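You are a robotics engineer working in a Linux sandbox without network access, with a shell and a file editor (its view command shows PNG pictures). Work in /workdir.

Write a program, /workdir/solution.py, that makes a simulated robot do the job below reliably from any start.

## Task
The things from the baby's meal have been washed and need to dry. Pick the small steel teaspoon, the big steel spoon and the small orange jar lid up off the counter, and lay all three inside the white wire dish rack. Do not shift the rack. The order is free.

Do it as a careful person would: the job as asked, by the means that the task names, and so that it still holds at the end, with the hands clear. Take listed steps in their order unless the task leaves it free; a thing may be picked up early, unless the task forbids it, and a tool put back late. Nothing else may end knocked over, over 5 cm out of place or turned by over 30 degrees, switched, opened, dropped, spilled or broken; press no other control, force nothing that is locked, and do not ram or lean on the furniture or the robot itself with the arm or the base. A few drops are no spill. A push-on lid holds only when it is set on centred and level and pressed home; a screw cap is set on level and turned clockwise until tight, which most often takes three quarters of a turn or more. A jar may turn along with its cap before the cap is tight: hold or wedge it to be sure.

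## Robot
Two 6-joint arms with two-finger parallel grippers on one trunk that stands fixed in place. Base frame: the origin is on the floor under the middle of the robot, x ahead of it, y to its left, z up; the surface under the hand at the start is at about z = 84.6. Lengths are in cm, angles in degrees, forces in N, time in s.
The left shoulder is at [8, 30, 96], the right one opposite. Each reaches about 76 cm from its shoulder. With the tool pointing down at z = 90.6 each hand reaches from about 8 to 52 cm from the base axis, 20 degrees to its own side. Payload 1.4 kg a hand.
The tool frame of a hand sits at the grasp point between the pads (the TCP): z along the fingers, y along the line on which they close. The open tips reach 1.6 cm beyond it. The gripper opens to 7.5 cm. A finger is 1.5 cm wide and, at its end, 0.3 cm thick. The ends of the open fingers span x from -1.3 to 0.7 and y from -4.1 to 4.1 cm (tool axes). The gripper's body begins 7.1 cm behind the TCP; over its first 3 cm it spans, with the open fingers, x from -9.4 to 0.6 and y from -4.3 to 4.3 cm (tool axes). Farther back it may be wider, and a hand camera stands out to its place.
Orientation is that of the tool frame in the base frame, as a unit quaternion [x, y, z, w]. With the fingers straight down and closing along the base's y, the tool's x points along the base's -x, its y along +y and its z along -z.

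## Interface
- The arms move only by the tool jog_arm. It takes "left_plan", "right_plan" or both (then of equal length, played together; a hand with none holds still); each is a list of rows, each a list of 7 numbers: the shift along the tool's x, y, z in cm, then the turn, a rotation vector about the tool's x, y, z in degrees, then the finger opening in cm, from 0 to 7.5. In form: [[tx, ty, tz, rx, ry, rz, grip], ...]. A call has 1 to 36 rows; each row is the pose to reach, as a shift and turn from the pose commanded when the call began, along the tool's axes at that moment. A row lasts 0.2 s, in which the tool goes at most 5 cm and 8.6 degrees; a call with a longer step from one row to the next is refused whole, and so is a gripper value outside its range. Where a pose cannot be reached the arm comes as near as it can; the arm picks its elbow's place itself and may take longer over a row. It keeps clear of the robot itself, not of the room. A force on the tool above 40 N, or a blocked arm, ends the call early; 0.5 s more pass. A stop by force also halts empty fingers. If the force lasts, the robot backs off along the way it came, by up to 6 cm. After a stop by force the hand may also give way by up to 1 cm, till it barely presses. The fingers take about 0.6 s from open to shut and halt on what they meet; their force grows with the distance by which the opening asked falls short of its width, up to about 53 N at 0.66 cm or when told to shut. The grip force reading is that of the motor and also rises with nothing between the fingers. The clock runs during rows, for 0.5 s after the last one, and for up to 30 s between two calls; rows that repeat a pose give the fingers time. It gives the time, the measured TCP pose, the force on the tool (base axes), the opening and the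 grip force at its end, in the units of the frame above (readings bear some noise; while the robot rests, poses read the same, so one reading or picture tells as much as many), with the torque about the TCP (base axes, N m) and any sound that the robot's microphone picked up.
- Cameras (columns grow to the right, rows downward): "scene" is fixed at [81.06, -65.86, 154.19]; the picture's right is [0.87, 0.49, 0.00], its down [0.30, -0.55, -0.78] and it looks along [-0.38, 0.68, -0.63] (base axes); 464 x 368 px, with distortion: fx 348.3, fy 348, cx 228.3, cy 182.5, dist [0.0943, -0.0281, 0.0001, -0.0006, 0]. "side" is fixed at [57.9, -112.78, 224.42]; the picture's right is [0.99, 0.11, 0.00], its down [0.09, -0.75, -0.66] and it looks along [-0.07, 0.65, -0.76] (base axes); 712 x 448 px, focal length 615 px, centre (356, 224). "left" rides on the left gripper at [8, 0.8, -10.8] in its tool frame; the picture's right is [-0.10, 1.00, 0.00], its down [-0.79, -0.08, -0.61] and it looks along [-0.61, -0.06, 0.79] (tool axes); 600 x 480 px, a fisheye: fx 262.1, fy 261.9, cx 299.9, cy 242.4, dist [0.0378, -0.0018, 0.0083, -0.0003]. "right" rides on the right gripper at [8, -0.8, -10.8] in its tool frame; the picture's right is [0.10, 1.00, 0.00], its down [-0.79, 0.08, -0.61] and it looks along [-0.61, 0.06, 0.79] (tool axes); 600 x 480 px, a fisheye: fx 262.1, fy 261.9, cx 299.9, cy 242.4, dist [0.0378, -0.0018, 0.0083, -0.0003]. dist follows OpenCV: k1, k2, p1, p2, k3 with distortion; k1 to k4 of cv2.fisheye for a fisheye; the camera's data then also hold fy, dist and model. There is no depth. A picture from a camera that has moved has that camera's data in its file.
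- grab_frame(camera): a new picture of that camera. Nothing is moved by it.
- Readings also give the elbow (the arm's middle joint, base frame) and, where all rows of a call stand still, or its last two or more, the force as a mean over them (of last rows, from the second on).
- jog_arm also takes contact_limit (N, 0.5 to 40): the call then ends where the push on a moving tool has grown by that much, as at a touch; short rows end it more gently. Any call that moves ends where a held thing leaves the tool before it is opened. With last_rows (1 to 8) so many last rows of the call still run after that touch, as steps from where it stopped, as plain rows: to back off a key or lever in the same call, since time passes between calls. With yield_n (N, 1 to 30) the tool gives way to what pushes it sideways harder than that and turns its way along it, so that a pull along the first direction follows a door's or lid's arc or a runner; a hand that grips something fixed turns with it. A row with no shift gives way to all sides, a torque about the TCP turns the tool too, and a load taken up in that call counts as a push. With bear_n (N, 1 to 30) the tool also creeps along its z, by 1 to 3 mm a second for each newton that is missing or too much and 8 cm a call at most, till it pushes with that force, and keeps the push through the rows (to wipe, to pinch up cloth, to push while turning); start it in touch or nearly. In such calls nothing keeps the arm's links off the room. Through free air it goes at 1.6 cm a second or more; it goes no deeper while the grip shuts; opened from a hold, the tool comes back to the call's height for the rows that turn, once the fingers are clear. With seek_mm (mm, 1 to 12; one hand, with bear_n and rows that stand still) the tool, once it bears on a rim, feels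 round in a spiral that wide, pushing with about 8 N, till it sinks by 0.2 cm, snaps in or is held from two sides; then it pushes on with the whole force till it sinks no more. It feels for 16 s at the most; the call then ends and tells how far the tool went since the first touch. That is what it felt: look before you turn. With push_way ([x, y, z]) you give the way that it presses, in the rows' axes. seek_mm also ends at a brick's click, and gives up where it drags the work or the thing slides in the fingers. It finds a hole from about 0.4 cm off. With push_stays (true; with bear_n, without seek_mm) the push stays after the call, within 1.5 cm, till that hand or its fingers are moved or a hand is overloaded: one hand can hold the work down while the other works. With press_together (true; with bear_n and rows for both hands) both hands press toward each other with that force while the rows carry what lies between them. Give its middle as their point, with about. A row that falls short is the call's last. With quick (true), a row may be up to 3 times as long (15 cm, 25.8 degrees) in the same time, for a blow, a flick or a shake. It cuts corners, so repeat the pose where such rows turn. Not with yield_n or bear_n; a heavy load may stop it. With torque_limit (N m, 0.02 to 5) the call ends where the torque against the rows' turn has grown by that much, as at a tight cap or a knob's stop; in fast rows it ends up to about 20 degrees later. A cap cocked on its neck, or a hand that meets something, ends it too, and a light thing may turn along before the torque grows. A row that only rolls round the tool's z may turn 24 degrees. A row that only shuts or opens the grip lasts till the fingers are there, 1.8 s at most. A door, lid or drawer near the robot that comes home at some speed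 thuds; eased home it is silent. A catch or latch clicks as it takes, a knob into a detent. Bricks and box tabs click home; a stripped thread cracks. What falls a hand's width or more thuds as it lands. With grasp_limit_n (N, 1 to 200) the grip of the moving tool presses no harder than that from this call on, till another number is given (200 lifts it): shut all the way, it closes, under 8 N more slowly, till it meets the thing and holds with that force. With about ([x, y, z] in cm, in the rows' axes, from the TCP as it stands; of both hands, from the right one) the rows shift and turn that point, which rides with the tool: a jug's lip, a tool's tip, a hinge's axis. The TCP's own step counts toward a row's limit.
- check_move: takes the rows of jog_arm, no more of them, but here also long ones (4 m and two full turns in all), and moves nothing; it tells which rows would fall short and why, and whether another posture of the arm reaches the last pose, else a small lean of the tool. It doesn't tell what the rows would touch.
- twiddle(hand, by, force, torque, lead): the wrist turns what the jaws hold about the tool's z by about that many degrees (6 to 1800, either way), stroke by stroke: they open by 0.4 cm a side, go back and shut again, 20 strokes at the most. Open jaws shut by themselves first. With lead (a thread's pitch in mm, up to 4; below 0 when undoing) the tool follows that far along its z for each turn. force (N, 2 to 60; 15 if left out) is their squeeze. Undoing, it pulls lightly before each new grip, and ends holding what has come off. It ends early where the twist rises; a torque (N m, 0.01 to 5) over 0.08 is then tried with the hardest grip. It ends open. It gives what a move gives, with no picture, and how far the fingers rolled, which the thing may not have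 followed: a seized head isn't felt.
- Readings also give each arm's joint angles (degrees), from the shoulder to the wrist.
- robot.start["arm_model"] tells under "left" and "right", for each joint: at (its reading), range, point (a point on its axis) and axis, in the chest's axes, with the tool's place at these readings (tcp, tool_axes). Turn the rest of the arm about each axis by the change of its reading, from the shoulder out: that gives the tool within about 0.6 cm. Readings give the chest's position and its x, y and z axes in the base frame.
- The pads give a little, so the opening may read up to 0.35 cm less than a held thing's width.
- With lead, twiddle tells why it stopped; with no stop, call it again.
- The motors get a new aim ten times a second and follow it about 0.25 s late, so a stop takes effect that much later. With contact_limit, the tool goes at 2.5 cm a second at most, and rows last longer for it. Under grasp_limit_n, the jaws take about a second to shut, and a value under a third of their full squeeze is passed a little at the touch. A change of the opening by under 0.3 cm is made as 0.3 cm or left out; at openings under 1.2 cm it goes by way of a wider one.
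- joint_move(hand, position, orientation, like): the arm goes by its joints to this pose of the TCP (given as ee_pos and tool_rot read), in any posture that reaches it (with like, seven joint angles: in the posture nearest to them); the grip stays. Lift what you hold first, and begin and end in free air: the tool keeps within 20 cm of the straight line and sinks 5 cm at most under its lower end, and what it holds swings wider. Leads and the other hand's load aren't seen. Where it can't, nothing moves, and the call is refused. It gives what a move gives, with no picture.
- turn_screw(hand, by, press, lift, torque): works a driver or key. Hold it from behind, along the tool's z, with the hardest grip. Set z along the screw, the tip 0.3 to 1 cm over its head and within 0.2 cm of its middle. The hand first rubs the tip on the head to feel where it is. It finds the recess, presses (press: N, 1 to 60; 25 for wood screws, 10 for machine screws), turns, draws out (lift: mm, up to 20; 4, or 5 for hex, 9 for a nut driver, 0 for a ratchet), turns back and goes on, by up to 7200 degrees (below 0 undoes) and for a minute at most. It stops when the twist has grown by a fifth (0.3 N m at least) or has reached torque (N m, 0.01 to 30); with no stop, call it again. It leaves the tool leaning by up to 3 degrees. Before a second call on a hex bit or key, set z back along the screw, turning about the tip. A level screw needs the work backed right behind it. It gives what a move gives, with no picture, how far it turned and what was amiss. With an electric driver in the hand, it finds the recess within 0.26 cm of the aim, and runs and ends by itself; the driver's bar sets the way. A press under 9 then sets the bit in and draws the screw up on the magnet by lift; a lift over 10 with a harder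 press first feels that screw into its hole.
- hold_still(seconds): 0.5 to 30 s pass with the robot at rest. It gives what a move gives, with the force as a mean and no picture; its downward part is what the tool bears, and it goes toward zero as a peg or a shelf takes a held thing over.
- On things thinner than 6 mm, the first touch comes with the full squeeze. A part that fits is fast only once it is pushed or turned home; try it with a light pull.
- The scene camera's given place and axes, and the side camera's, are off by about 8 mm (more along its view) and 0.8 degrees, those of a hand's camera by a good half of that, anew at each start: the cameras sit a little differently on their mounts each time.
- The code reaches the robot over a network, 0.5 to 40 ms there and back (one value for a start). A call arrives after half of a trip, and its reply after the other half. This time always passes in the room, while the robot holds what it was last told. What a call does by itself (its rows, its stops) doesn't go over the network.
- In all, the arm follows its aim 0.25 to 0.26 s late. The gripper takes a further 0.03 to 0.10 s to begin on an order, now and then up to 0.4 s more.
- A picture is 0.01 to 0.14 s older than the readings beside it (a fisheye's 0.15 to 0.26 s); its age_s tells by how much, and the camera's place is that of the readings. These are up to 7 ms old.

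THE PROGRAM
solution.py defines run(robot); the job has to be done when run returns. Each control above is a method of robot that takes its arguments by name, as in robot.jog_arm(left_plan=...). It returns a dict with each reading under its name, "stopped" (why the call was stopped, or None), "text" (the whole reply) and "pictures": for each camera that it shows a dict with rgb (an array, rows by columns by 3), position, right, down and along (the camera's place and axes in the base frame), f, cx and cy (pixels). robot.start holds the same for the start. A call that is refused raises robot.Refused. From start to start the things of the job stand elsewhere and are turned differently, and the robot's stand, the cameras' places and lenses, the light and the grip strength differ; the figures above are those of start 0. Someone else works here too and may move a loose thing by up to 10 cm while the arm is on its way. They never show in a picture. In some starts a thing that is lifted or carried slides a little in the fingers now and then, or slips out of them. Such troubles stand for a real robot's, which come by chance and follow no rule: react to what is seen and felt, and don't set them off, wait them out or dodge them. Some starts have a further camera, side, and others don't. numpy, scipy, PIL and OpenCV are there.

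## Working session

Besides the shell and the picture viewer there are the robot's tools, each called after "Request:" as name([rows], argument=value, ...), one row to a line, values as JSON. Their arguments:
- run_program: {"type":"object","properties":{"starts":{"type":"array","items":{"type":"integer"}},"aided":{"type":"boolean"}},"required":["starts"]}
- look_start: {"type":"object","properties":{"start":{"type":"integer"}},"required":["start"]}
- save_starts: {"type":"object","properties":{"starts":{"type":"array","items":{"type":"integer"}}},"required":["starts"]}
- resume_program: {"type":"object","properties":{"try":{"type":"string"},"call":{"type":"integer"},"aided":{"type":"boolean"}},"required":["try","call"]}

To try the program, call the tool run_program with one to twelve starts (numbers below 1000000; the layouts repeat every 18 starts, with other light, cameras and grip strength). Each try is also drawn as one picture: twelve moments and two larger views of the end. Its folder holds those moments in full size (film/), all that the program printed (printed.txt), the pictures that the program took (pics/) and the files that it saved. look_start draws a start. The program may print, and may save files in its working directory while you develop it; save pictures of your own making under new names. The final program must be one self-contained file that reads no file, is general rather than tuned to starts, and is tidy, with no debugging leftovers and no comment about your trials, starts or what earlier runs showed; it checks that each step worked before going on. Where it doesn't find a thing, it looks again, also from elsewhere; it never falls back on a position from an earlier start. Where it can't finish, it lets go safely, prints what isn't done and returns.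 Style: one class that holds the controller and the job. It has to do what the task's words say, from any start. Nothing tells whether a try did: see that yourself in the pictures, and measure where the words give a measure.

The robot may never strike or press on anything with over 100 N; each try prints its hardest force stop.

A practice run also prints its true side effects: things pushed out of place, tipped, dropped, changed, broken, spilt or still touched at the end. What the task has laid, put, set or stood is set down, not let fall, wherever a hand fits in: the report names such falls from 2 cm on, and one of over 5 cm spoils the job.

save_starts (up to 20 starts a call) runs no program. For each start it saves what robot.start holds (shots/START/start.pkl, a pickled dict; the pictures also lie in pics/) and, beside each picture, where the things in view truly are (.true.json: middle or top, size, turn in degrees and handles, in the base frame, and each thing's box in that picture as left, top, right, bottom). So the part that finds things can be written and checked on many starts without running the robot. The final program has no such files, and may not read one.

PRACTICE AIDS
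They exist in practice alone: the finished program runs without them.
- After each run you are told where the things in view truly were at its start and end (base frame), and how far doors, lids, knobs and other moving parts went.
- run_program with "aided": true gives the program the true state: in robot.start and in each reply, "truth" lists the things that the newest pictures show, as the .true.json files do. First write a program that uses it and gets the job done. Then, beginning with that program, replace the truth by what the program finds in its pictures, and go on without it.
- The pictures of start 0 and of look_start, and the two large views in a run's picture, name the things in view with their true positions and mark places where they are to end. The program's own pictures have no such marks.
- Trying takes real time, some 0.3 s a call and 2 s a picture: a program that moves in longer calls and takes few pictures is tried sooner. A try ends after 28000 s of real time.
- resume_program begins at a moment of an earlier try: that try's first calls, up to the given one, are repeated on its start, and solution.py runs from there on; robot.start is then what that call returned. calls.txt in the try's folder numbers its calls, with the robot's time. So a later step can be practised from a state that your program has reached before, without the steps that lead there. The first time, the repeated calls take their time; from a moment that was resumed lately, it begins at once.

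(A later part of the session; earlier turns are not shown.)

```bash
cd /workdir && cat src/40_arm.py src/45_hand.py src/50_room.py src/55_counter.py
```

```text
# ---------------------------------------------------------------- the arms

UPPER_ARM, FOREARM, ELBOW_CROOK, SHOULDER_OUT, WRIST_LINK = 26.4, 25.23, 13.77, 2.0, 7.39
TCP_FROM_WRIST = np.array([4.4, 0, 16.63])
JOINT_LOW = np.array([-120, -60, 26, -84, -80, -113])
JOINT_HIGH = np.array([120, 100, 150, 84, 80, 113])


def wrist_frame(root, q):
    """The frame at the wrist's centre, ahead of the last two joints, for joint angles q."""
    upper, fore = np.radians(q[..., 1]), np.radians(q[..., 1] + q[..., 2] - ELBOW_CROOK)
    pitch = q[..., 1] + q[..., 2] + q[..., 3]
    link = np.radians(pitch)
    out = SHOULDER_OUT + UPPER_ARM * np.sin(upper) + FOREARM * np.sin(fore) + WRIST_LINK * np.sin(link)
    up = UPPER_ARM * np.cos(upper) + FOREARM * np.cos(fore) + WRIST_LINK * np.cos(link)
    swing = np.radians(q[..., 0])
    place = np.stack([out * np.cos(swing), out * np.sin(swing), up], -1)
    return root @ pose(turn(2, q[..., 0]) @ turn(1, pitch), place)


def forward(root, q):
    """The tool's pose for the angles of swing, shoulder, elbow, wrist pitch, wrist yaw and roll."""
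    rotation = turn(0, -q[..., 4]) @ turn(2, q[..., 5])
    return wrist_frame(root, q) @ pose(rotation, rotation @ TCP_FROM_WRIST)


def inverse(root, tool):
    """The joint angles for tool poses; a pose beyond reach gives a straight elbow."""
    tool = inv(root) @ tool
    axes = tool[..., :3, :3]
    wrist = tool[..., :3, 3] - axes @ TCP_FROM_WRIST
    swing = np.degrees(np.arctan2(wrist[..., 1], wrist[..., 0]))
    axes = turn(2, -swing) @ axes
    pitch = np.pi - np.arctan2(axes[..., 0, 2], -axes[..., 2, 2])
    yaw = np.arcsin(np.clip(axes[..., 1, 2], -1, 1))
    axes = turn(1, -np.degrees(pitch)) @ axes
    roll = np.arctan2(-axes[..., 0, 1], axes[..., 0, 0])
    out = np.hypot(wrist[..., 0], wrist[..., 1]) - SHOULDER_OUT - WRIST_LINK * np.sin(pitch)
    up = wrist[..., 2] - WRIST_LINK * np.cos(pitch)
    cosine = (out ** 2 + up ** 2 - UPPER_ARM ** 2 - FOREARM ** 2) / (2 * UPPER_ARM * FOREARM)
    bend = np.arccos(np.clip(cosine, -1, 1))
    shoulder = np.arctan2(out, up) - np.arctan2(FOREARM * np.sin(bend), UPPER_ARM + FOREARM * np.cos(bend))
    elbow = bend + np.radians(ELBOW_CROOK)
    return np.stack([swing, *np.degrees([shoulder, elbow, pitch - shoulder - elbow, yaw, roll])], -1)


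def within_range(q):
    """How far joint angles stay inside their limits."""
    return np.minimum(q - JOINT_LOW, JOINT_HIGH - q).min(-1)


# ---------------------------------------------------------------- the hand

FINGER_EDGE = np.array([(0.7, 0, 1.7), (0.7, 0.3, 1.7), (-0.6, 0, 1.7), (-2.4, 0, -0.3), (-4.8, 0, -4), (0.7, 0.9, -0.6),
                        (0.6, 2.6, -4.6), (0.6, 2.6, -6.5), (-9, 2.6, -6.5), (-9, 0, -6.5)])


def open_pixels(view, mount, opening):
    """The part of a hand camera's picture that shows the room, not the hand or the lens's rim."""
    rows, columns = np.indices(view.free.shape)
    free = (np.hypot(columns - view.centre[0], rows - view.centre[1]) < 1.12 * view.focal[0]).astype(np.uint8)
    solids = [(FINGER_EDGE + [0, opening / 2, 0]) * [1, s, 1] for s in (1, -1)]
    solids += [grid([-9, 0.7], np.linspace(-4.8, 4.8, 5), [-8.5, -6]), grid([-7, -1.5], [-3, 3], [-16, -8])]
    for solid in solids:
        outline = cv2.convexHull(pixels(view, moved(inv(mount), solid)).astype(np.int32))
        cv2.fillConvexPoly(free, outline, 0)
    return cv2.erode(free, disc(7)).astype(np.float32)


def mount_shift(views, mount, opening):
    """How far a hand camera sits from its told place, by the dark fingertips before a light wall."""
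    tips, view = np.array([[0.55, s * (opening / 2 + 0.1), 1.6] for s in (-1, 1)]), views[0]
    grey = np.max([blur(np.sqrt(each.rgb.mean(2)), 0.7) for each in views], 0)
    seen = []
    for u, v in np.rint(pixels(view, moved(inv(mount), tips))).astype(int):
        patch = cv2.resize(grey[v - 50:v + 90, u - 55:u + 55], None, fx=4, fy=4, interpolation=cv2.INTER_CUBIC)
        dark, light = np.percentile(patch[-80:], 25), np.median(patch[120:240])
        _, labels, stats, _ = cv2.connectedComponentsWithStats((patch < 0.42 * dark + 0.58 * light).astype(np.uint8))
        if light < 1.2 * dark or len(stats) < 2:
            return None
        rows, columns = np.nonzero(labels == 1 + stats[1:, cv2.CC_STAT_AREA].argmax())
        if rows.min() < 8 or np.ptp(columns[rows < rows.min() + 40]) > 72:
            return None
        seen.append([u - 55.4 + columns[rows < rows.min() + 5].mean() / 4, v - 50.5 + rows.min() / 4])
    sight = rays(view, seen) @ mount[:3, :3].T
    across = np.eye(3) - sight[:, :, None] * sight[:, None]
    place = np.linalg.solve(across.sum(0), np.einsum("nij,nj->i", across, tips))
    miss = norm(np.einsum("nij,nj->ni", across, tips - place), axis=1).max()
    shift = place - mount[:3, 3]
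    return shift if miss < 0.15 and norm(shift) < 4.5 else None


# ---------------------------------------------------------------- clearance

# balls (x, y, z, radius) that fill the shut left finger, the rest of the hand, and the wrist
FINGER = np.array([(0.4, 0.15, 1.3, 0.3), (-0.4, 0.15, 1.3, 0.3), (0.3, 0.35, 0, 0.4), (-1.5, 0.35, 0, 0.45),
                   (0, 0.7, -1.6, 0.7), (-2.5, 0.7, -1.6, 0.75), (-0.4, 1.2, -3.8, 1.1), (-3.5, 1.2, -3.8, 1.1),
                   *grid([-0.4, -3, -5.5, -8], [1.3], [-6], [1.1])])
PALM = np.r_[grid([-0.4, -3, -5.7, -8.4], [-3.6, 3.6], [-8.2], [1.1]), grid([-0.4, -8.4], [-1.2, 1.2], [-8.2], [1.1]),
             grid([-4.4], [0], [-11, -14, -17, -20], [3]), np.linspace((1.6, 0, -8.7, 0.7), (6.3, 0, -10.5, 0.7), 4),
             grid([8.4], [-0.8, 0.8], [-11.4], [1.7])]
WRIST = np.array([(-6, 0, 0, 3.8), (0, 0, -WRIST_LINK, 4)])
TIP_BALLS = 8
CRUISE_HEIGHT = 15.0


def hand_balls(opening):
    """The hand's balls in the tool frame, those of the fingertips first."""
    finger = FINGER + [0, opening / 2, 0, 0]
    return np.r_[np.stack([finger, finger * [1, -1, 1, 1]], 1).reshape(-1, 4), PALM]


def moved_balls(transform, balls):
    middles = moved(transform, balls[:, :3])
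    return np.concatenate([middles, np.broadcast_to(balls[:, 3:], middles.shape[:-1] + (1,))], -1)


def skin(balls):
    """Points on the surface of balls."""
    return (balls[:, None, :3] + balls[:, None, 3:] * np.r_[np.eye(3), -np.eye(3)]).reshape(-1, 3)


def lowest(balls):
    return (balls[..., 2] - balls[..., 3]).min(-1)


def outside_rack(points):
    """The level distance of points from the rack's flaring wall, below zero within it."""
    x, y, top, _ = LOOPS[0]
    dx, dy = np.abs(points[..., 0]) - x + CORNER, np.abs(points[..., 1]) - y + CORNER
    flare = 0.053 * np.clip(top - points[..., 2], 0, 10)
    return np.hypot(np.maximum(dx, 0), np.maximum(dy, 0)) + np.minimum(np.maximum(dx, dy), 0) - CORNER + flare


def side_gap(balls, others):
    """The least gap from balls to the rack's wall and hoops and to the points of other things."""
    z = balls[..., 2]
    wall = np.hypot(outside_rack(balls), z - np.clip(z, LOOPS[2][2], LOOPS[0][2])) - 0.35
    low, high = (CROSS_WIRES[-1] + 0.4, HOOP_SPAN[0], 2), (CROSS_WIRES[2] + 0.4, HOOP_SPAN[1], HOOP_TOP)
    hoops = norm(balls[..., :3] - np.clip(balls[..., :3], low, high), axis=-1) - 0.2
    rest = np.minimum(others.query(balls[..., :3], distance_upper_bound=7)[0], 7)
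    return (np.minimum(np.minimum(wall, hoops), rest) - balls[..., 3]).min(-1)


def tool_at(arm, q):
    """The tool's true pose when the joints read q."""
    return forward(arm.root, q + arm.offset)


def joints_for(arm, tool):
    return inverse(arm.root, tool) - arm.offset


def arm_balls(arm, q, opening):
    return np.concatenate([moved_balls(tool_at(arm, q), hand_balls(opening)),
                           moved_balls(wrist_frame(arm.root, q + arm.offset), WRIST)], -2)


def arm_gap(balls, others):
    """The least gap of the hand and wrist; the fingertips alone may touch the counter or the rack's floor."""
    body = balls[..., TIP_BALLS:, :]
    within, bottom = outside_rack(body) < 0, body[..., 2] - body[..., 3]
    over_rim = np.where(within == within[..., :1], np.inf, body[..., 2] - LOOPS[0][2]).min(-1)
    return np.minimum(side_gap(balls, others) + np.minimum(over_rim, 0), 1.5 * (bottom - RACK_FLOOR * within).min(-1))


def risk(gap):
    """The cost of passing at a gap: one at a touch, next to nothing from 2 cm on."""
    return np.exp(-np.maximum(gap, 0) / 0.6) + np.maximum(-gap, 0) / 0.3


# ---------------------------------------------------------------- paths

SHOULDER_UP = np.array([0, -1, 0, 0, 0, 0])
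RAISES = np.arange(0, 36.0)


def sweep(arm, q, others):
    """The least gap and the lowest point of the arm with its load, for any array of postures."""
    balls = arm_balls(arm, q, arm.width)
    gap, bottom = arm_gap(balls, others), lowest(balls)
    if arm.load:
        load = moved_balls(tool_at(arm, q) @ arm.held, arm.load.balls)
        floor = np.hypot(np.maximum(outside_rack(load), 0), load[..., 2] - 2) - 0.35 - load[..., 3]
        gap, bottom = np.min([gap, side_gap(load, others), floor.min(-1)], 0), np.minimum(bottom, lowest(load))
    return gap, bottom


def raise_needed(arm, q, others):
    """How far the shoulder has to rise from each posture to clear all, and the risk on the way."""
    gap, bottom = sweep(arm, q[:, None] + RAISES[:, None] * SHOULDER_UP, others)
    clear = (bottom > CRUISE_HEIGHT) & (gap > 2)
    clear[:, -1] = True
    angle = RAISES[clear.argmax(1)]
    return angle, (risk(gap) * (RAISES <= angle[:, None])).sum(1)


def way_up(arm, q, others, open_ground=None):
    """Postures from q up to free air: a straight draw-back where that helps, then a rise by the shoulder.

    A load is drawn clear of the rack and the counter's edge first, if the open ground is given as a goal.
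    """
    length, heading, rise = np.r_[np.zeros((1, 3)), grid([1.5, 3.5, 6, 9], range(0, 360, 20), [0.4, 2])].T
    shifts = np.c_[length * np.cos(np.radians(heading)), length * np.sin(np.radians(heading)), rise]
    wanted = pose(place=shifts[:, None] * np.linspace(0, 1, 7)[:, None]) @ tool_at(arm, q)
    drawn = np.clip(joints_for(arm, wanted), np.minimum(q, JOINT_LOW), np.maximum(q, JOINT_HIGH))
    astray = norm((tool_at(arm, drawn) - wanted)[..., :3, 3], axis=-1).max(1)
    angle, rising = raise_needed(arm, drawn[:, -1], others)
    cost = rising + (risk(sweep(arm, drawn, others)[0]).mean(1) + 0.08) * (length + rise / 2) + 5 * astray
    if open_ground:
        cost += np.log1p(open_ground.cost(spot_of(wanted[:, -1] @ arm.held))) + 0.02 * length * (rise < 1)
    best = cost.argmin()
    return np.r_[drawn[best], [drawn[best, -1] + angle[best] * SHOULDER_UP]]


def way_across(arm, start, goal, others):
    """Postures from one place in free air to another."""
    between = np.linspace(start, goal, 8)[1:-1]
    return np.r_[between + raise_needed(arm, between, others)[0][:, None] * SHOULDER_UP, [goal]]


def vantage(arm, points, others, rng, eyes_before=()):
    """The cost and the posture for a view from free air that shows some points from above, and the rack too."""
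    numbers = rng.uniform((-22, -22, 17, 0, -30, -20), (22, 22, 20, 360, 35, 20), (4000, 6))
    tools = pose(hand_rotation(*numbers[:, 3:].T), numbers[:, :3] + points.mean(0) * [1, 1, 0])
    q = np.clip(joints_for(arm, tools), JOINT_LOW + 8, JOINT_HIGH - 4)
    eyes = tool_at(arm, q) @ arm.mount

    def shown(spots):
        return sample(arm.lens.free, pixels(arm.lens, moved(inv(eyes), spots))).mean(1)

    cost = (4 * (1 - shown(points)) + 4 * np.maximum(0.65 - shown(WIRES.points[::9]), 0)
            + norm((eyes[:, None, :3, 3] - points) * [1, 1, 0.5], axis=2).mean(1) / 15)
    for eye in eyes_before:
        cost += np.maximum(1.5 - norm((eyes - eye)[:, :3, 3], axis=1) / 7, 0)
    gap, bottom = sweep(arm, q, others)
    cost += np.maximum(4 - gap, 0) + 2 * np.maximum(CRUISE_HEIGHT + 0.5 - bottom, 0)
    return cost.min(), q[cost.argmin()]


# ---------------------------------------------------------------- the counter

PLAN_CELLS = np.arange(-70.0, 71)


def bare_pixels(view, beside):
    """The part of a hand camera's picture that shows plain counter like that at the points beside."""
    uv = project(view, beside)
    uv = uv[sample(view.clear, uv) > 0.99]
    if len(uv) < 10:
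        return np.zeros_like(view.clear)
    colour = np.log(blur(cv2.medianBlur(view.rgb, 5), 1.2) + 0.02)
    colour -= np.median(sample(colour, uv), 0)
    shade = colour.mean(2)
    tint = norm(blur(colour - shade[..., None], 1.5), axis=2)
    plain = (tint < 0.13) & (np.abs(shade + 0.2) < 0.8) & (np.hypot(*np.gradient(shade)) < 0.035) & (view.clear > 0.5)
    _, labels = cv2.connectedComponents(cv2.morphologyEx(plain.astype(np.uint8), cv2.MORPH_OPEN, disc(5)))
    votes = np.bincount(labels[uv[:, 1].astype(int), uv[:, 0].astype(int)], minlength=2)
    return cv2.dilate((labels == 1 + votes[1:].argmax()).astype(np.float32), disc(5))


def map_counter(views, known, ahead):
    """A map of the free counter, with points on whatever else stands on it.

    known holds points of the things; ahead is the direction away from the robot.
    """
    cells = grid(PLAN_CELLS, PLAN_CELLS, [0]).reshape(len(PLAN_CELLS), -1, 3).swapaxes(0, 1)
    from_known = cKDTree(known).query(cells)[0]
    masks = [bare_pixels(view, cells[(np.abs(from_known - 3.5) < 1) & (outside_rack(cells) > 2)]) for view in views]

    def shown(images, points):
        return np.any([sample(image, project(view, points)) > 0.5 for image, view in zip(images, views)], 0)

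    bare = shown(masks, cells) & (cells @ ahead > (WIRES.points @ ahead).min() - 4)
    top = np.zeros(bare.shape, np.uint8)
    if bare.any():
        cv2.fillConvexPoly(top, cv2.convexHull(cv2.findNonZero(bare.astype(np.uint8))), 1)
    covered = (top > 0) & ~bare & (from_known > 3) & (outside_rack(cells) > 2)
    covered = cv2.morphologyEx(covered.astype(np.uint8), cv2.MORPH_OPEN, np.ones((3, 3))) > 0
    room = cv2.distanceTransform(top * (~covered & (outside_rack(cells) > 0)), cv2.DIST_L2, 5)
    columns = cells[covered][:, None] + np.arange(0.5, 18, 1.5)[:, None] * [0, 0, 1]
    solid = np.cumprod(shown([view.clear for view in views], columns) & ~shown(masks, columns), 1) > 0
    return SimpleNamespace(frame=np.eye(4), points=cells[room > 4], room=room, clutter=columns[solid])


def counter_goal(counter, shape):
    def cost(spots):
        middles = moved(inv(counter.frame) @ flat(spots), shape.balls[:, :3])
        return 3 * risk(sample(counter.room, middles[..., :2] - PLAN_CELLS[0]).min(1) / 2 - 1)

    return SimpleNamespace(points=moved(counter.frame, counter.points)[:, :2], cost=cost)
```

```bash
cd /workdir && cat src/60_plan.py; cat dev/debug.py; cat dev/lg.sh
```

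```text
# ---------------------------------------------------------------- plans
# A plan is a row of numbers: the spot where the thing lies (x, y, heading) and its height, the hold
# on it (place along it, yaw, tilt and side lean of the hand) and the berth it goes to (x, y, heading,
# pitch, roll and the lift it needs there to lie on another thing).

SPOT, HEIGHT, HOLD, BERTH = slice(0, 3), 3, slice(4, 8), slice(8, 14)
FINGERS_DOWN = np.diag([-1.0, 1, -1])
PAD_MIDDLE = np.array([0, 0, 0.9])
REACH = 68.0
PICK_OPENING = {"spoon": 3.0, "teaspoon": 2.6, "lid": 6.9}
RELEASE_OPENING = {"spoon": 1.5, "teaspoon": 1.3, "lid": 6.2}
LID_SEATS = ((CROSS_WIRES[1:] + CROSS_WIRES[:-1]) / 2)[-np.diff(CROSS_WIRES) < 3.5]


def hand_rotation(yaw, tilt, lean=0.0):
    return turn(2, yaw) @ turn(0, lean) @ turn(1, -tilt) @ FINGERS_DOWN


def grasp_pose(shape, hold):
    """The tool's pose in the frame of a lying thing, with the open fingertips just on the ground."""
    along, yaw, tilt, lean = np.moveaxis(hold, -1, 0)
    tool = pose(hand_rotation(yaw, tilt, lean), along[..., None] * [1, 0, 0]) @ pose(place=-PAD_MIDDLE)
    tool[..., 2, 3] -= lowest(moved_balls(tool, hand_balls(PICK_OPENING[shape.name])[:TIP_BALLS]))
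    return tool


def berth_pose(shape, berth, grasp):
    """The pose of a held thing at a berth, so low that it or a fingertip meets the ground there."""
    x, y, heading, pitch, roll, lift = np.moveaxis(berth, -1, 0)
    place = pose(turn(2, heading) @ turn(1, pitch) @ turn(0, roll), np.stack([x, y, 0 * x], -1))
    tips = moved_balls(place @ grasp, hand_balls(RELEASE_OPENING[shape.name])[:TIP_BALLS])
    bottom = np.minimum(lowest(moved_balls(place, shape.balls)), lowest(tips))
    place[..., 2, 3] = ground_at(place) - bottom + np.maximum(lift, 0)
    return place


def ground_at(place):
    return RACK_FLOOR * (outside_rack(place[..., :3, 3]) < 0)


def posture_cost(arm, tool, opening, others):
    """The risk of a collision or of a joint's limit, for a stack of tool poses."""
    q = joints_for(arm, tool)
    margin = within_range(q)
    stretched = 0.15 * np.exp((JOINT_LOW[2] - q[:, 2]) / 12)
    cost = risk(margin / 3) + stretched + norm((tool_at(arm, q) - tool)[:, :3, 3], axis=1) + 15
    cost[margin > -3] += 1.6 * risk(arm_gap(arm_balls(arm, q[margin > -3], opening), others)) - 15
    return cost


def hold_cost(shape, holds):
    """A cost for a poor hold: with a leaning hand, or where the fingertips hardly reach below a handle."""
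    along, _, tilt, lean = holds.T
    if shape is LID:
        return (lean / 12) ** 2 + (tilt / 200) ** 2
    along = along / shape.scale
    upper_tip = (PICK_OPENING[shape.name] / 2 + 0.5) * np.abs(np.sin(np.radians(lean)))
    overlap = shape.scale * np.interp(along, shape.spine[:, 0], shape.spine[:, 2]) - upper_tip
    return (2 * risk(2 * overlap) + 0.012 * (along - 0.5) ** 2 + 3 * np.maximum(np.abs(along + 2.3) - 3.5, 0)
            + (lean / 36) ** 2 + (lean / 24) ** 8 + (tilt / 200) ** 2)


def pick_cost(arm, shape, plans, others):
    tool = flat(plans[:, SPOT], plans[:, HEIGHT]) @ grasp_pose(shape, plans[:, HOLD])
    return hold_cost(shape, plans[:, HOLD]) + posture_cost(arm, tool, PICK_OPENING[shape.name], others)


def berth_cost(arm, shape, berths, grasp, others):
    place = berth_pose(shape, berths, grasp)
    fall = place[:, 2, 3] - ground_at(place)
    slant = norm(berths[:, 3:5], axis=1) / (25 if shape is LID else 60)
    return (posture_cost(arm, place @ grasp, RELEASE_OPENING[shape.name], others) + (fall / 2.5) ** 2 + slant ** 2
            + risk(side_gap(moved_balls(place, shape.balls), others)))


def unsteady_in_rack(shape, spots):
    """A cost for lying where the floor's wires would not bear the thing well."""
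    x, y, heading = spots.T
    cost = 3 * np.maximum(outside_rack(moved(flat(spots), shape.balls[:, :3])).max(1) + 1.2, 0)
    if shape is LID:
        off_seat, off_wire = np.abs(x[:, None] - LID_SEATS).min(1), np.abs(y[:, None] - LONG_WIRES).min(1)
        return cost + 2 * off_seat + 0.3 * np.tanh((off_wire / 2.2) ** 2)
    return cost + 3 * np.sin(np.radians(heading)) ** 4


def rack_goal(shape):
    """A goal holds points where a thing may be laid and a cost for lying at any spot."""
    return SimpleNamespace(points=grid(np.arange(-15, 15.5, 0.5), range(-12, 13)), cost=lambda spots: unsteady_in_rack(shape, spots))


def carry_cost(arm, shape, goal, plans, others):
    berths = plans[:, BERTH]
    return (pick_cost(arm, shape, plans, others) + goal.cost(berths[:, :3])
            + berth_cost(arm, shape, berths, grasp_pose(shape, plans[:, HOLD]), others))


def random_berths(goal, count, rng):
    """Level berths, from the better part of a goal."""
    spots = np.c_[rng.choice(goal.points, 3 * count), rng.uniform(0, 360, 3 * count)]
    return np.c_[spots[np.argsort(goal.cost(spots))[:count]], np.zeros((count, 3))]


def draft_plans(arm, shape, spots, height, goal, others, rng):
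    """Random plans that begin with a likely pick, and for each the index of its spot."""
    source = rng.integers(len(spots), size=4000)
    spots, holds = spots[source], rng.uniform([0, 0, -40, -10], [0, 0, 53, 10], (len(source), 4))
    if shape is LID:
        spots[:, 2] = rng.uniform(0, 360, len(source))
    else:
        holds[:, 0] = shape.scale * (1.2 - 7 * rng.random(len(source)) ** 2)
        holds[:, 1], holds[:, 3] = rng.choice([0, 180], len(source)), rng.normal(0, 12, len(source))
    picks = np.c_[spots, np.full(len(spots), height), holds]
    costs = pick_cost(arm, shape, picks, others)
    kinds = holds[:, 1] + holds[:, 2] // 10
    kept = np.concatenate([np.argsort(costs + 999 * (kinds != kind))[:8] for kind in np.unique(kinds)])
    kept = rng.choice(kept[costs[kept] < costs.min() + 2], 7000)
    return np.c_[picks[kept], random_berths(goal, len(kept), rng)], source[kept]


def search_step(shape):
    """How a search varies each number of a plan; the round lid may be taken from any side."""
    return np.r_[(0, 0, 6, 0, 0, 0, 4, 2) if shape is LID else (0, 0, 0, 0, 0.3, 0, 5, 3), 1, 1, 6, 2, 4, 0.2]


def cheapest(cost, seeds, step, rng, count=12):
    """The row of least cost that a search from the best seeds finds, and its cost."""
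    rows = seeds[np.argsort(cost(seeds))[:count]]
    rows, _ = climb(lambda r: -cost(r), rows, step, rng, rounds=10, children=30, shrink=0.9)
    rows, values = climb(lambda r: -cost(r), rows[:3], step / 2, rng, rounds=24, children=50, shrink=0.91)
    return rows[0], -values[0]


def adjusted(cost, row, step, rng):
    """A row changed a little where that lowers its cost by much."""
    def total(rows):
        return cost(rows) + 0.04 * (((rows - row) / (step + 1e-9)) ** 2).sum(1)

    return cheapest(total, np.tile(row, (3, 1)), step / 2, rng)[0]


def plan_direct(arm, thing, goal, others, rng):
    """The best plan for one arm, and its cost."""
    shape, place = thing.shape, thing.place
    drafts, _ = draft_plans(arm, shape, spot_of(place)[None], place[2, 3], goal, others, rng)
    return cheapest(lambda plans: carry_cost(arm, shape, goal, plans, others), drafts, search_step(shape), rng)


def plan_rake(arm, thing, counter, others, rng):
    """The best plan to set both fingertips behind a handle and draw it out onto the open counter, and its cost."""
    shape, spot, count = thing.shape, spot_of(thing.place), 8000
    holds = rng.uniform((-5 * shape.scale, 75, -35, 0), (1.2, 105, 50, 0), (count, 4))
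    holds[:, 1] *= rng.choice([-1, 1], count)
    grasps = grasp_pose(shape, holds)
    ways = turn(2, spot[2] + rng.uniform(55, 125, count) * rng.choice([-1, 1], count))[:, :, 0]
    plans = np.c_[spot - 0.7 * ways, np.zeros(count), holds, spot + 5 * ways, np.zeros((count, 3))]
    cramped = np.log1p(counter.cost(plans[:, BERTH][:, :3]))
    costs = (posture_cost(arm, flat(plans[:, SPOT]) @ grasps, PICK_OPENING[shape.name], others) + cramped - cramped.min()
             + berth_cost(arm, shape, plans[:, BERTH], grasps, others) + 0.06 * (1.2 - holds[:, 0]))
    return plans[costs.argmin()], costs.min()


def plan_relay(first, second, thing, counter, others, rng):
    """The best two plans by which one arm lays a thing on the counter and one takes it on to the rack."""
    shape, place = thing.shape, thing.place
    rack, shared = rack_goal(shape), 2 if shape is LID else 3

    def legs(rows):
        one, two = np.split(rows.copy(), 2, axis=1)
        two[:, :shared] = one[:, BERTH][:, :shared]
        return one, two

    def cost(rows):
        one, two = legs(rows)
        return carry_cost(first, shape, counter, one, others) + carry_cost(second, shape, rack, two, others)

    near = norm(counter.points - second.root[:2, 3], axis=1) < REACH
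    if not near.any():
        return None, None, np.inf
    in_reach = SimpleNamespace(points=counter.points[near], cost=counter.cost)
    one, _ = draft_plans(first, shape, spot_of(place)[None], place[2, 3], in_reach, others, rng)
    one = one[np.argsort(carry_cost(first, shape, counter, one, others))[:400]]
    two, source = draft_plans(second, shape, one[:, BERTH][:, :3], 0, rack, others, rng)
    row, value = cheapest(cost, np.c_[one[source], two], np.tile(search_step(shape), 2) * 0.7, rng)
    one, two = legs(row[None])
    return one[0], two[0], value



# ======== debug hooks
import pickle, traceback
np.set_printoptions(precision=1,suppress=True,linewidth=250)
_L=[];_V=[];_S=SimpleNamespace(n=0,g=0,truth={},W=None,job=None,tag='',pic=None)
def log(*a):_L.append(f'{_S.n:3d} '+' '.join(str(x) for x in a))
class _R:
    def __init__(s,r):s.r=r;s.start=r.start;s.Refused=r.Refused;s.up(r.start)
    def up(s,o):
        for t in o.get('truth') or []:_S.truth[t['name']]=dict(t,n=_S.n)
    def __getattr__(s,k):
        def f(**kw):
            _S.n+=1;_S.g+=k=='grab_frame';o=getattr(s.r,k)(**kw);s.up(o)
            if o.get('stopped') or any(w in o['text'] for w in('thud','click','sound')):log('TEXT',[l for l in o['text'].split('\n') if not l.startswith(('left','right','chest','time'))])
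            return o
        return f
def _true(name):
    if name not in _S.truth or _S.truth[name]['n']!=_S.n:return None
    k=_S.truth['dish rack'];W=flat([*k['centre'][:2],k['yaw']],k['foot_top_z'][0]);t=_S.truth[name]
    return np.r_[moved(inv(W),[t['centre']])[0],(t['yaw']-k['yaw']+180)%360-180,t['tilt']]
def _wrap(name,before=None,after=None,cls=True):
    f=getattr(DishRackJob,name) if cls else globals()[name]
    def g(*a,**k):
        if before:before(*a,**k)
        r=f(*a,**k)
        if after:after(r,*a,**k)
        return r
    setattr(DishRackJob,name,g) if cls else globals().__setitem__(name,g)
def _reg(r,v,*a):_S.reg='-' if r is None else f'{r.share:.2f}/{r.count}'
_wrap('register',after=_reg,cls=False)
def _b(s,arm):_S.T=s.tool(arm)
def _a(v,s,arm):
    T=s.tool(arm);log('look',arm.name[0],_S.reg,'at',T[:3,3],'d',(T-_S.T)[:3,3],'w',arm.width,*(['held',moved(T@arm.held,[[0,0,.7]])[0],spot_of(T@arm.held)[2].round(),'true',_true(arm.load.name)] if arm.load else []))
    _V.append(dict(n=_S.n,g=_S.g,hand=arm.name,eye=v.eye,mount=arm.mount,width=arm.width,tool=T,load=arm.load and arm.load.name,held=arm.held,places={n:t.place for n,t in s.things.items()},down={n:t.shape is not SHAPES[n][0] for n,t in s.things.items()},reg=v.registered,true={n:_true(n) for n in ORDER},tag=_S.tag,q=s.joints(arm),prior=_S.T@arm.mount))
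_wrap('look',_b,_a)
def _f(lab):return lambda r,name,views,*a,**k:log('  '+lab,name,len(views),np.r_[r.place[:3,3],spot_of(r.place)[2]],'%.2f'%r.merit+' DOWN'*(r.shape is not SHAPES[name][0]),*(['true',_true(name)] if _true(name) is not None else []))
_wrap('track',after=_f('track'),cls=False);_wrap('search',after=_f('search'),cls=False)
_wrap('ranged',after=lambda r,v,p,*a:log('  ranged',(r-p)[:3,3]),cls=False)
def _fr(r,v,*a):
    j=_S.job
    log('  rack',*(['-'] if r is None else [r.count]+([snap_to_wires(v,whiteness(v),j.watcher.eye).count,spot_of(r.eye@inv(j.watcher.eye))] if j.watcher else [])))
_wrap('find_rack',after=_fr,cls=False)
_wrap('run',lambda s:setattr(_S,'job',s))
_wrap('vantage',after=lambda r,a,*b:log('  vantage',a.name,'%.2f'%r[0],r[1]),cls=False)
_wrap('mount_shift',after=lambda r,*a:log('mount',r),cls=False)
_wrap('choose',after=lambda r,s,name,*a:log('PLAN',name+'v'*(s.things[name].shape is not SHAPES[name][0]),'%.2f'%r.cost,r.arm.name+' RAKE'*(r.goal is None),r.plan))
_wrap('handle',lambda s,name:setattr(_S,'tag','pick '+name))
_wrap('lay',lambda s,arm:(setattr(_S,'tag','lay '+arm.load.name),log('LAY',arm.load.name)))
_wrap('survey',lambda s,*a:(setattr(_S,'tag','survey'),log('SURVEY')))
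def _st(r,s,arm,q,*a):log('  settle',_S.n-_S.n0,(s.tool(arm)-tool_at(arm,q))[:3,3],'was',_S.m0)
def _s0(s,arm,q,*a):_S.n0=_S.n;_S.m0=(s.tool(arm)-tool_at(arm,q))[:3,3]
_wrap('settle',_s0,_st)
_wrap('lower',lambda *a:setattr(_S,'n0',_S.n),lambda r,s,arm,q,*a:log('  lower',_S.n-_S.n0,(s.tool(arm)-q)[:3,3],'lead',(arm.command-s.joints(arm))[1].round(1),'F',s.reading[arm.name+'_force'],'gap %.1f'%arm_gap(arm_balls(arm,s.joints(arm),arm.width),cKDTree(np.zeros((0,3))))))
_wrap('grip',after=lambda r,s,arm,*a,**k:log('  grip',a,'%.1f'%k.get('sink',0),arm.width,s.reading[arm.name+'_grasp_force']))
_J=[]
_oj=DishRackJob.jog
def _jog(s,arm,commands,**k):
    m=s.joints(arm)
    try:return _oj(s,arm,commands,**k)
    finally:_J.append(dict(n=_S.n,hand=arm.name,cmd=commands,m0=m,m1=s.joints(arm),F=s.reading[arm.name+'_force'],w=arm.width,load=arm.load and arm.load.name,text=s.reading['text']))
DishRackJob.jog=_jog
_print=print
def print(*a):log('PRINT',str(a[0])[:150]);_print(*a)
def run(robot):
    try:DishRackJob(_R(robot)).run()
    except Exception:_print(traceback.format_exc()[-400:])
    finally:
        open('grabs.txt','w').write(str(_S.g));open('log.txt','w').write('\n'.join(_L)+'\n');pickle.dump(_V,open('looks.pkl','wb'));pickle.dump(_J,open('jogs.pkl','wb'))
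# usage: lg.sh runglob [egrep pattern]
for d in /workdir/runs/$1; do echo "== $(basename $d)"; grep -E "${2:-.}" $d/log.txt | sed 's/  */ /g;s/\[ /[/g;s/ \]/]/g;s/-0\. /0 /g;s/\. / /g' | cut -c1-170; done
```

```bash
cd /workdir && sh dev/lg.sh '023*' 'PLAN|PRINT' | cut -c1-130; ls runs/023_start112
```

```text
== 023_start109
 13 PLAN lid 0.90 right [21.6 4.6 175.6 0 0 0 49.8 2.1 -2 -6.9 174.6 -1.4 -0.9 0.1]
 13 PLAN spoon 1.24 right [36.7 -4.4 -58.1 0 0.8 180 38.4 -12.5 1.4 -3.1 352 -3.3 7.1 -0.]
 37 PLAN teaspoon 0.88 right [20.4 -6.3 0.7 0 1.2 180 48.7 -0.6 30.9 -0.7 246.7 -3.4 0.8 -0.5]
 61 PLAN teaspoon 0.46 left [30 -0.5 -113.8 0 1.2 180 42.2 -0.5 8.8 -8.4 174.1 -2 3.8 -0.2]
 91 PLAN lid 1.17 right [21.6 4.6 179.6 0 0 0 49.1 -3.2 28.3 -2.3 187.4 2 -2.7 0.]
122 PLAN lid 0.67 left [28.5 -2.3 69.4 0 0 0 42 1.2 -11 -7.3 179.5 2.4 1.1 -1.2]
== 023_start110
 13 PLAN lid 1.31 right [21.5 4.8 172.8 0 0 0 50.5 -3.2 1 -5.8 166.9 1.4 -3.3 -0.3]
 13 PLAN spoon 1.56 right [40.3 -1.9 148.8 0 1.3 0 33.2 2.3 31.4 0.4 68.2 -0.3 4.5 0.3]
 21 PRINT the spoon slipped out of the hand
 26 PLAN spoon 1.81 right [40.8 -1.5 150.2 0 1.6 0 32.9 2.5 36.6 -5.7 15.1 0.4 -1.5 -0.1]
 50 PLAN spoon 1.52 left [37.1 -4.1 13.8 0 -0.9 0 48.8 11 8.2 -7.7 348.9 1.9 -5.2 0.1]
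 80 PLAN teaspoon 0.70 left [24.5 -6.5 114.7 0 -0.6 0 45.9 0.3 -9.5 -5.9 167.3 3.6 0 -0.]
106 PLAN lid 1.82 right [21.5 4.8 172.1 0 0 0 50.3 -2 30.3 -3 177.4 3.4 0.5 0.1]
131 PLAN lid 1.17 left [30.2 -2.5 63.6 0 0 0 43.1 1.1 14 -5.3 19.8 0.3 0 0.2]
== 023_start111
 13 PLAN lid 1.02 right [21.5 4.8 178 0 0 0 49.5 -3.2 1 -6.9 174.5 3.7 2.3 -0.1]
 13 PLAN spoon 1.33 right [37.1 -3.1 -62.1 0 1.3 180 17 1.4 37.8 -5.8 6 -0.7 -1.3 0.]
 38 PLAN spoon 1.31 left [38.6 -5.1 3.5 0 -0.2 0 43.1 13.8 7.5 -2.8 -1.3 1.9 12.1 -0.1]
 67 PLAN teaspoon 0.48 left [26.6 -8.9 99.2 0 1.1 0 37.2 0.2 -9.3 -5.6 167.5 2.8 -4 -0.]
 90 PLAN lid 1.08 right [21.5 4.8 177.3 0 0 0 49.6 -2.5 1 -6.7 179.4 5.9 -2 0.1]
== 023_start112
 13 PLAN lid 1.16 right [21.5 4.8 179.7 0 0 0 49.1 -2.8 1 -6.6 176.1 5 -1.5 -0.1]
 13 PLAN spoon 1.25 right [41.4 -0.4 -163.9 0 0.8 0 31 -2.7 38.9 0.9 56.7 0 -1.7 -0.1]
 18 PRINT the spoon does not show where it was
 23 PLAN spoon 1.39 right [45.1 -4.5 -170.2 0 1.5 0 -1.4 4.8 39.6 -2.4 34.5 -1 -2.6 -0.4]
 48 PLAN spoon 1.13 left [39.5 -1.6 30.3 0 -0.8 0 41.8 2.8 7.7 -7.5 356.8 0.8 -2.5 0.4]
 81 PLAN teaspoon 2.35 right [20.4 -6.3 1.4 0 1.2 180 49.1 -12.5 -5.8 -5.5 343 2.7 -5.2 0.4]
107 PLAN lid 1.21 right [21.5 4.8 177.5 0 0 0 49.1 0.4 28.6 -2.6 102.9 0.7 -2.3 0.3]
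132 PLAN lid 0.82 left [28.5 -2.3 98.1 0 0 0 40.9 -1.6 -14 -7.1 179.8 4.5 0.9 0.]
== 023_start113
 13 PLAN lid 0.78 right [21.6 4.7 179.8 0 0 0 48.9 -0.9 -2 -6.9 173.8 -0.7 2.1 -0.4]
 13 PLAN spoon 1.20 right [45.6 -3 -137.3 0 0.6 180 32.3 -12.2 2.1 -3.5 347.4 -0.3 9 -0.6]
 22 PRINT the spoon does not show where it was
 27 PLAN spoon 1.05 left [40.5 -0.5 -133.6 0 1.6 180 45.6 -2.1 7.4 -6.8 178.1 -11 -0.1 -0.]
 54 PLAN teaspoon 1.21 left [22.3 -7.9 -90.4 0 1.2 180 34 15.2 9.3 -3.3 183.7 -3.5 -4.5 -0.2]
 76 PLAN lid 1.09 right [21.6 4.7 179.3 0 0 0 48.7 2.2 37.7 -2.1 135.1 2.9 -1.6 0.]
100 PLAN lid 0.72 left [37.7 -1.9 49.7 0 0 0 44.8 -0.1 -11 -7.3 180.8 4.9 0.7 -0.]
== 023_start114
 13 PLAN lid 1.71 right [21.5 4.8 171.8 0 0 0 50.9 -4.8 1 -5 162.8 -1.4 -5.6 0.2]
 13 PLAN spoon 0.66 left [37.9 -5.4 59 0 1.2 0 41.8 -7.5 7.2 -9.8 364.2 -0.6 -12.3 0.3]
 44 PLAN teaspoon 0.51 left [26.4 -7 -69.4 0 1.2 180 34.9 -0.4 -9.5 -4.9 356.7 -1.3 9.7 -0.1]
 68 PLAN lid 2.43 right [21.5 4.8 172.3 0 0 0 50.9 -5.2 1 -4.8 165.1 1.9 -12.2 0.4]
== 023_start115
 13 PLAN lid 2.03 right [21.5 4.7 164.3 0 0 0 52 -4.3 1 -5.7 163.9 0.5 -0.7 0.4]
 13 PLAN spoon 1.44 right [42.3 -5.5 -44.3 0 1 180 27.2 -2.4 35 0 247.8 0.8 -0.8 -0.1]
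 35 PLAN spoon 1.84 right [35.5 1.4 -113.1 0 0.6 180 28.4 4.7 35.6 -0.6 230.6 -2 -1.2 0.4]
 61 PLAN spoon 1.80 right [36.3 0 -126.4 0 0.9 180 41.7 -4.4 35.9 0.2 240.4 2.7 1.8 0.]
 89 PLAN spoon 1.15 left [35.4 -0.2 -118.4 0 1.6 180 45.3 -8.6 0.2 -10.7 174.6 -5.8 5.2 -0.4]
 98 PRINT the spoon does not show where it was
104 PLAN spoon 1.21 left [35.3 -0.3 -118.5 0 1.6 180 45.9 -7.1 0.1 -10.6 172.9 -5.3 3.3 -0.7]
131 PLAN teaspoon 0.66 left [28.3 -1.8 91.1 0 -0.6 0 45.1 -1 -9.6 -5.4 166.2 4.1 -0.5 -0.1]
153 PLAN lid 1.80 right [21.5 4.7 165.9 0 0 0 51.7 -4.5 1 -5.3 163.8 0.2 -4 -0.7]
== 023_start116
 13 PLAN lid 0.74 right [21.5 4.8 178.9 0 0 0 49.6 4.2 -2 -7.2 178.9 1.5 -1.9 -0.5]
 13 PLAN spoon 0.75 right [47.3 0.2 167.5 0 -1.4 0 -9.7 1.5 6.4 -7.9 27.7 0.1 0.7 0.2]
 44 PLAN teaspoon 0.57 right [27.8 -8 -66.6 0 1.1 180 21.8 -2.4 1.8 -2.9 353.2 2.2 14.7 -0.]
 69 PLAN lid 0.91 right [21.5 4.8 180.3 0 0 0 49.3 3.6 -5 -7.2 169.1 -2.4 3.6 -0.1]
== 023_start117
 13 PLAN lid 0.77 right [21.5 4.7 179 0 0 0 49.6 -3.7 -2 -7.1 180.4 -0.3 2.4 0.2]
 13 PLAN spoon 0.85 right [36.2 -5.2 -61.3 0 1.3 180 32.5 -5 1.1 -3 352.4 -1.9 13.8 -0.5]
 35 PLAN teaspoon 0.69 left [25 -8.6 -108.2 0 0.4 180 20.2 6 8.9 -8.6 168.1 0.4 11.5 0.1]
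 41 PRINT the teaspoon does not show where it was
 47 PLAN teaspoon 0.86 left [24.9 1.1 -103.5 0 1.2 180 38.7 9.5 8.9 -8.9 167.7 -0.8 11.8 -0.1]
 70 PLAN lid 0.82 right [21.5 4.7 179.9 0 0 0 49.2 -2 -2 -7.4 184.9 -1 0.7 -1.1]
== 023_start118
 13 PLAN lid 0.94 right [21.4 4.8 174.4 0 0 0 49.9 -1.3 -2 -6.8 177.2 2.6 -0.3 0.1]
 13 PLAN spoon 0.90 right [40.4 -4.6 -141 0 0.6 180 30.6 -9.8 1.7 -2.7 354.6 -0.2 10 -0.2]
 41 PLAN teaspoon 0.77 left [25.2 -5.9 67.7 0 1.2 0 37.9 7.3 8.9 -7.7 349.8 1.7 -7.5 -0.1]
 64 PLAN lid 1.09 right [21.4 4.8 178.2 0 0 0 49.9 -5.1 -2 -6.9 177.7 4.8 2.4 0.1]
== 023_start119
 13 PLAN lid 0.79 right [21.5 4.7 179.9 0 0 0 49.2 -3 -2 -6.8 177.4 0.7 0.9 -0.4]
 13 PLAN spoon 0.72 right [43 -3.9 -153.3 0 0.5 180 23.3 -5.9 2.6 -2.9 -6.6 0.2 15.7 -0.2]
 47 PLAN teaspoon 0.43 left [26.5 -9.2 57.3 0 1.1 0 24 0 8.9 -8.6 349.6 -1.4 -7.4 -0.1]
 73 PLAN lid 1.03 right [21.5 4.7 175.7 0 0 0 48.8 -2.2 -2 -7 184.7 0.1 -2.1 -0.2]
== 023_start120
 13 PLAN lid 1.41 left [21.6 4.7 316.9 0 0 0 -37 2.2 -11 -7.5 2.1 -0.2 -1.9 0.1]
 13 PLAN spoon 0.39 left [43.6 -5.1 18 0 0 0 37.8 1.4 5.3 -5.7 11.4 2.3 0.8 -0.2]
 41 PLAN teaspoon 1.14 left [20.5 -6.2 0.9 0 1.2 0 -20.1 14.5 8.8 -9.7 174.7 -1.3 -2.5 -0.]
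 65 PLAN lid 1.42 left [21.6 4.7 316.1 0 0 0 -36 2 -11 -7.4 361.9 0.7 -1.3 0.1]
calls.txt
film
film.png
grabs.txt
jogs.pkl
log.txt
looks.pkl
pics
printed.txt
solution.py
```

View /workdir/runs/023_start112/film.png

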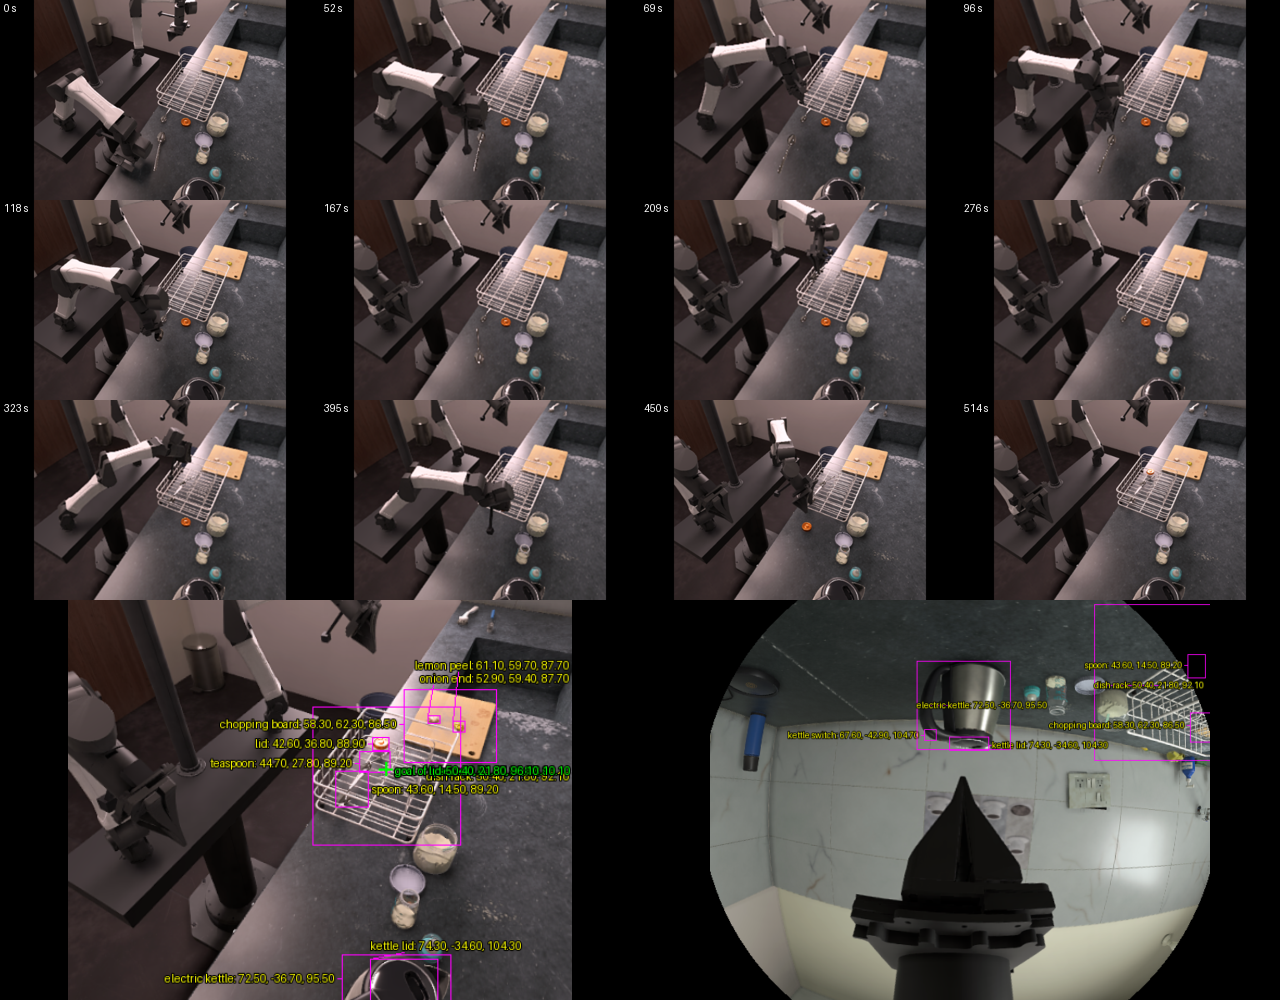

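```bash
cd /workdir && sh dev/lg.sh '023_start115' 'PLAN|PRINT|track|search|lower|grip|LAY' | sed -n '1,70p' | cut -c1-130
```

```text
== 023_start115
 13 search spoon 2 [42.3 -5.5 0 -44.3] 0.85
 13 search teaspoon 2 [28.3 -1.8 0 91.1] 0.80
 13 search lid 2 [21.5 4.7 0 0.] 0.87
 13 PLAN lid 2.03 right [21.5 4.7 164.3 0 0 0 52 -4.3 1 -5.7 163.9 0.5 -0.7 0.4]
 13 PLAN spoon 1.44 right [42.3 -5.5 -44.3 0 1 180 27.2 -2.4 35 0 247.8 0.8 -0.8 -0.1]
 18 track spoon 1 [43.1 -5.4 0 -44.5] 0.78
 18 search spoon 1 [43 -5.4 0 -44.4] 0.79
 20 lower 1 [0 -0.1 -0.] lead 0.9 F [-1.6, 0.6, 2.6] gap 3.0
 21 grip (0, 28) 0.0 0.57 29.1
 22 LAY spoon
 28 lower 1 [0 0 0.] lead 1.0 F [-3.1, -2.1, 0.0] gap 3.0
 29 grip (1.5,) 0.0 1.56 0.0
 35 search spoon 2 [35.4 1.4 0 -113.1] 0.82
 35 track spoon 2 [35.5 1.4 0 -113.1] 0.82
 35 PLAN spoon 1.84 right [35.5 1.4 -113.1 0 0.6 180 28.4 4.7 35.6 -0.6 230.6 -2 -1.2 0.4]
 43 track spoon 1 [35.8 1.9 0 -113.1] 0.78
 43 search spoon 1 [35.8 1.9 0 -112.9] 0.76
 46 lower 2 [0 0 0.2] lead 1.4 F [-1.9, -1.0, 3.7] gap 3.0
 47 grip (0, 28) 0.1 0.61 28.4
 48 LAY spoon
 54 lower 1 [0 -0.1 -0.1] lead 0.7 F [-4.4, -2.2, 0.0] gap 3.0
 55 grip (1.5,) 0.0 1.52 0.1
 61 search spoon 2 [36.3 0 0 -126.3] 0.82
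 61 track spoon 2 [36.3 0 0 -126.4] 0.82
 61 PLAN spoon 1.80 right [36.3 0 -126.4 0 0.9 180 41.7 -4.4 35.9 0.2 240.4 2.7 1.8 0.]
 69 track spoon 1 [37.1 0.8 0 -127.2] 0.42
 69 search spoon 1 [37.1 0.7 0 -127.6] 0.46
 71 track spoon 1 [37.4 0.9 0 -127.2] 0.49
 71 search spoon 1 [37.3 0.8 0 -126.8] 0.48
 74 lower 2 [0 0 0.3] lead 1.5 F [1.2, 0.6, 4.2] gap 3.0
 75 grip (0, 28) 0.1 0.68 26.0
 76 LAY spoon
 82 lower 1 [0 0 0.2] lead 1.0 F [-5.7, -3.2, 0.1] gap 3.0
 83 grip (1.5,) 0.0 1.48 0.0
 89 search spoon 2 [35.4 -0.2 0 -118.3] 0.75
 89 track spoon 2 [35.4 -0.2 0 -118.4] 0.73
 89 PLAN spoon 1.15 left [35.4 -0.2 -118.4 0 1.6 180 45.3 -8.6 0.2 -10.7 174.6 -5.8 5.2 -0.4]
 98 track spoon 1 [35.3 -0.1 0 -120.6] 0.29
 98 search spoon 1 [33.9 2.6 0 -88.] 0.20 DOWN
 98 PRINT the spoon does not show where it was
104 search spoon 2 [35.4 -0.3 0 -118.5] 0.83
104 track spoon 2 [35.3 -0.3 0 -118.5] 0.83
104 PLAN spoon 1.21 left [35.3 -0.3 -118.5 0 1.6 180 45.9 -7.1 0.1 -10.6 172.9 -5.3 3.3 -0.7]
113 track spoon 1 [35.6 0 0 -118.6] 0.48
113 search spoon 1 [35.7 0.2 0 -117.4] 0.46
115 lower 1 [0 0 0.1] lead 1.3 F [1.9, -1.9, 2.7] gap 2.6
116 grip (0, 28) 0.2 0.57 27.7
117 LAY spoon
124 lower 1 [-0.2 -0.1 -0.3] lead 0.4 F [-4.8, -1.1, -0.2] gap 0.6
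125 grip (1.5,) 0.0 1.56 0.0
131 search spoon 2 [0 -10.7 2.3 174.2] 0.67
131 track spoon 2 [0 -10.7 2.3 174.1] 0.68
131 PLAN teaspoon 0.66 left [28.3 -1.8 91.1 0 -0.6 0 45.1 -1 -9.6 -5.4 166.2 4.1 -0.5 -0.1]
136 track teaspoon 1 [28.5 -1.9 0 91.4] 0.60
136 search teaspoon 1 [28.5 -1.9 0 91.3] 0.60
138 lower 1 [0 0 0.] lead 0.9 F [3.3, -4.4, 5.2] gap 2.7
139 grip (0, 28) 0.0 0.57 28.9
140 LAY teaspoon
146 lower 1 [0 0.1 0.] lead 0.6 F [-4.9, 1.4, 0.5] gap 2.0
147 grip (1.3,) 0.0 1.25 0.0
153 search spoon 2 [0 -10.7 2.3 174.] 0.69
153 track spoon 2 [-0.1 -10.7 2.3 174.5] 0.69
153 search teaspoon 2 [-10 -5 2.3 164.5] 0.74
153 track teaspoon 2 [-10 -5 2.3 164.7] 0.74
153 PLAN lid 1.80 right [21.5 4.7 165.9 0 0 0 51.7 -4.5 1 -5.3 163.8 0.2 -4 -0.7]
159 track lid 1 [21.8 4.8 0 0.] 0.79
159 search lid 1 [21.8 4.8 0 0.] 0.79
161 lower 1 [0 0.1 0.] lead 1.9 F [2.1, -0.1, 2.4] gap 0.0
162 grip (0, 18) 0.1 5.02 15.3
```

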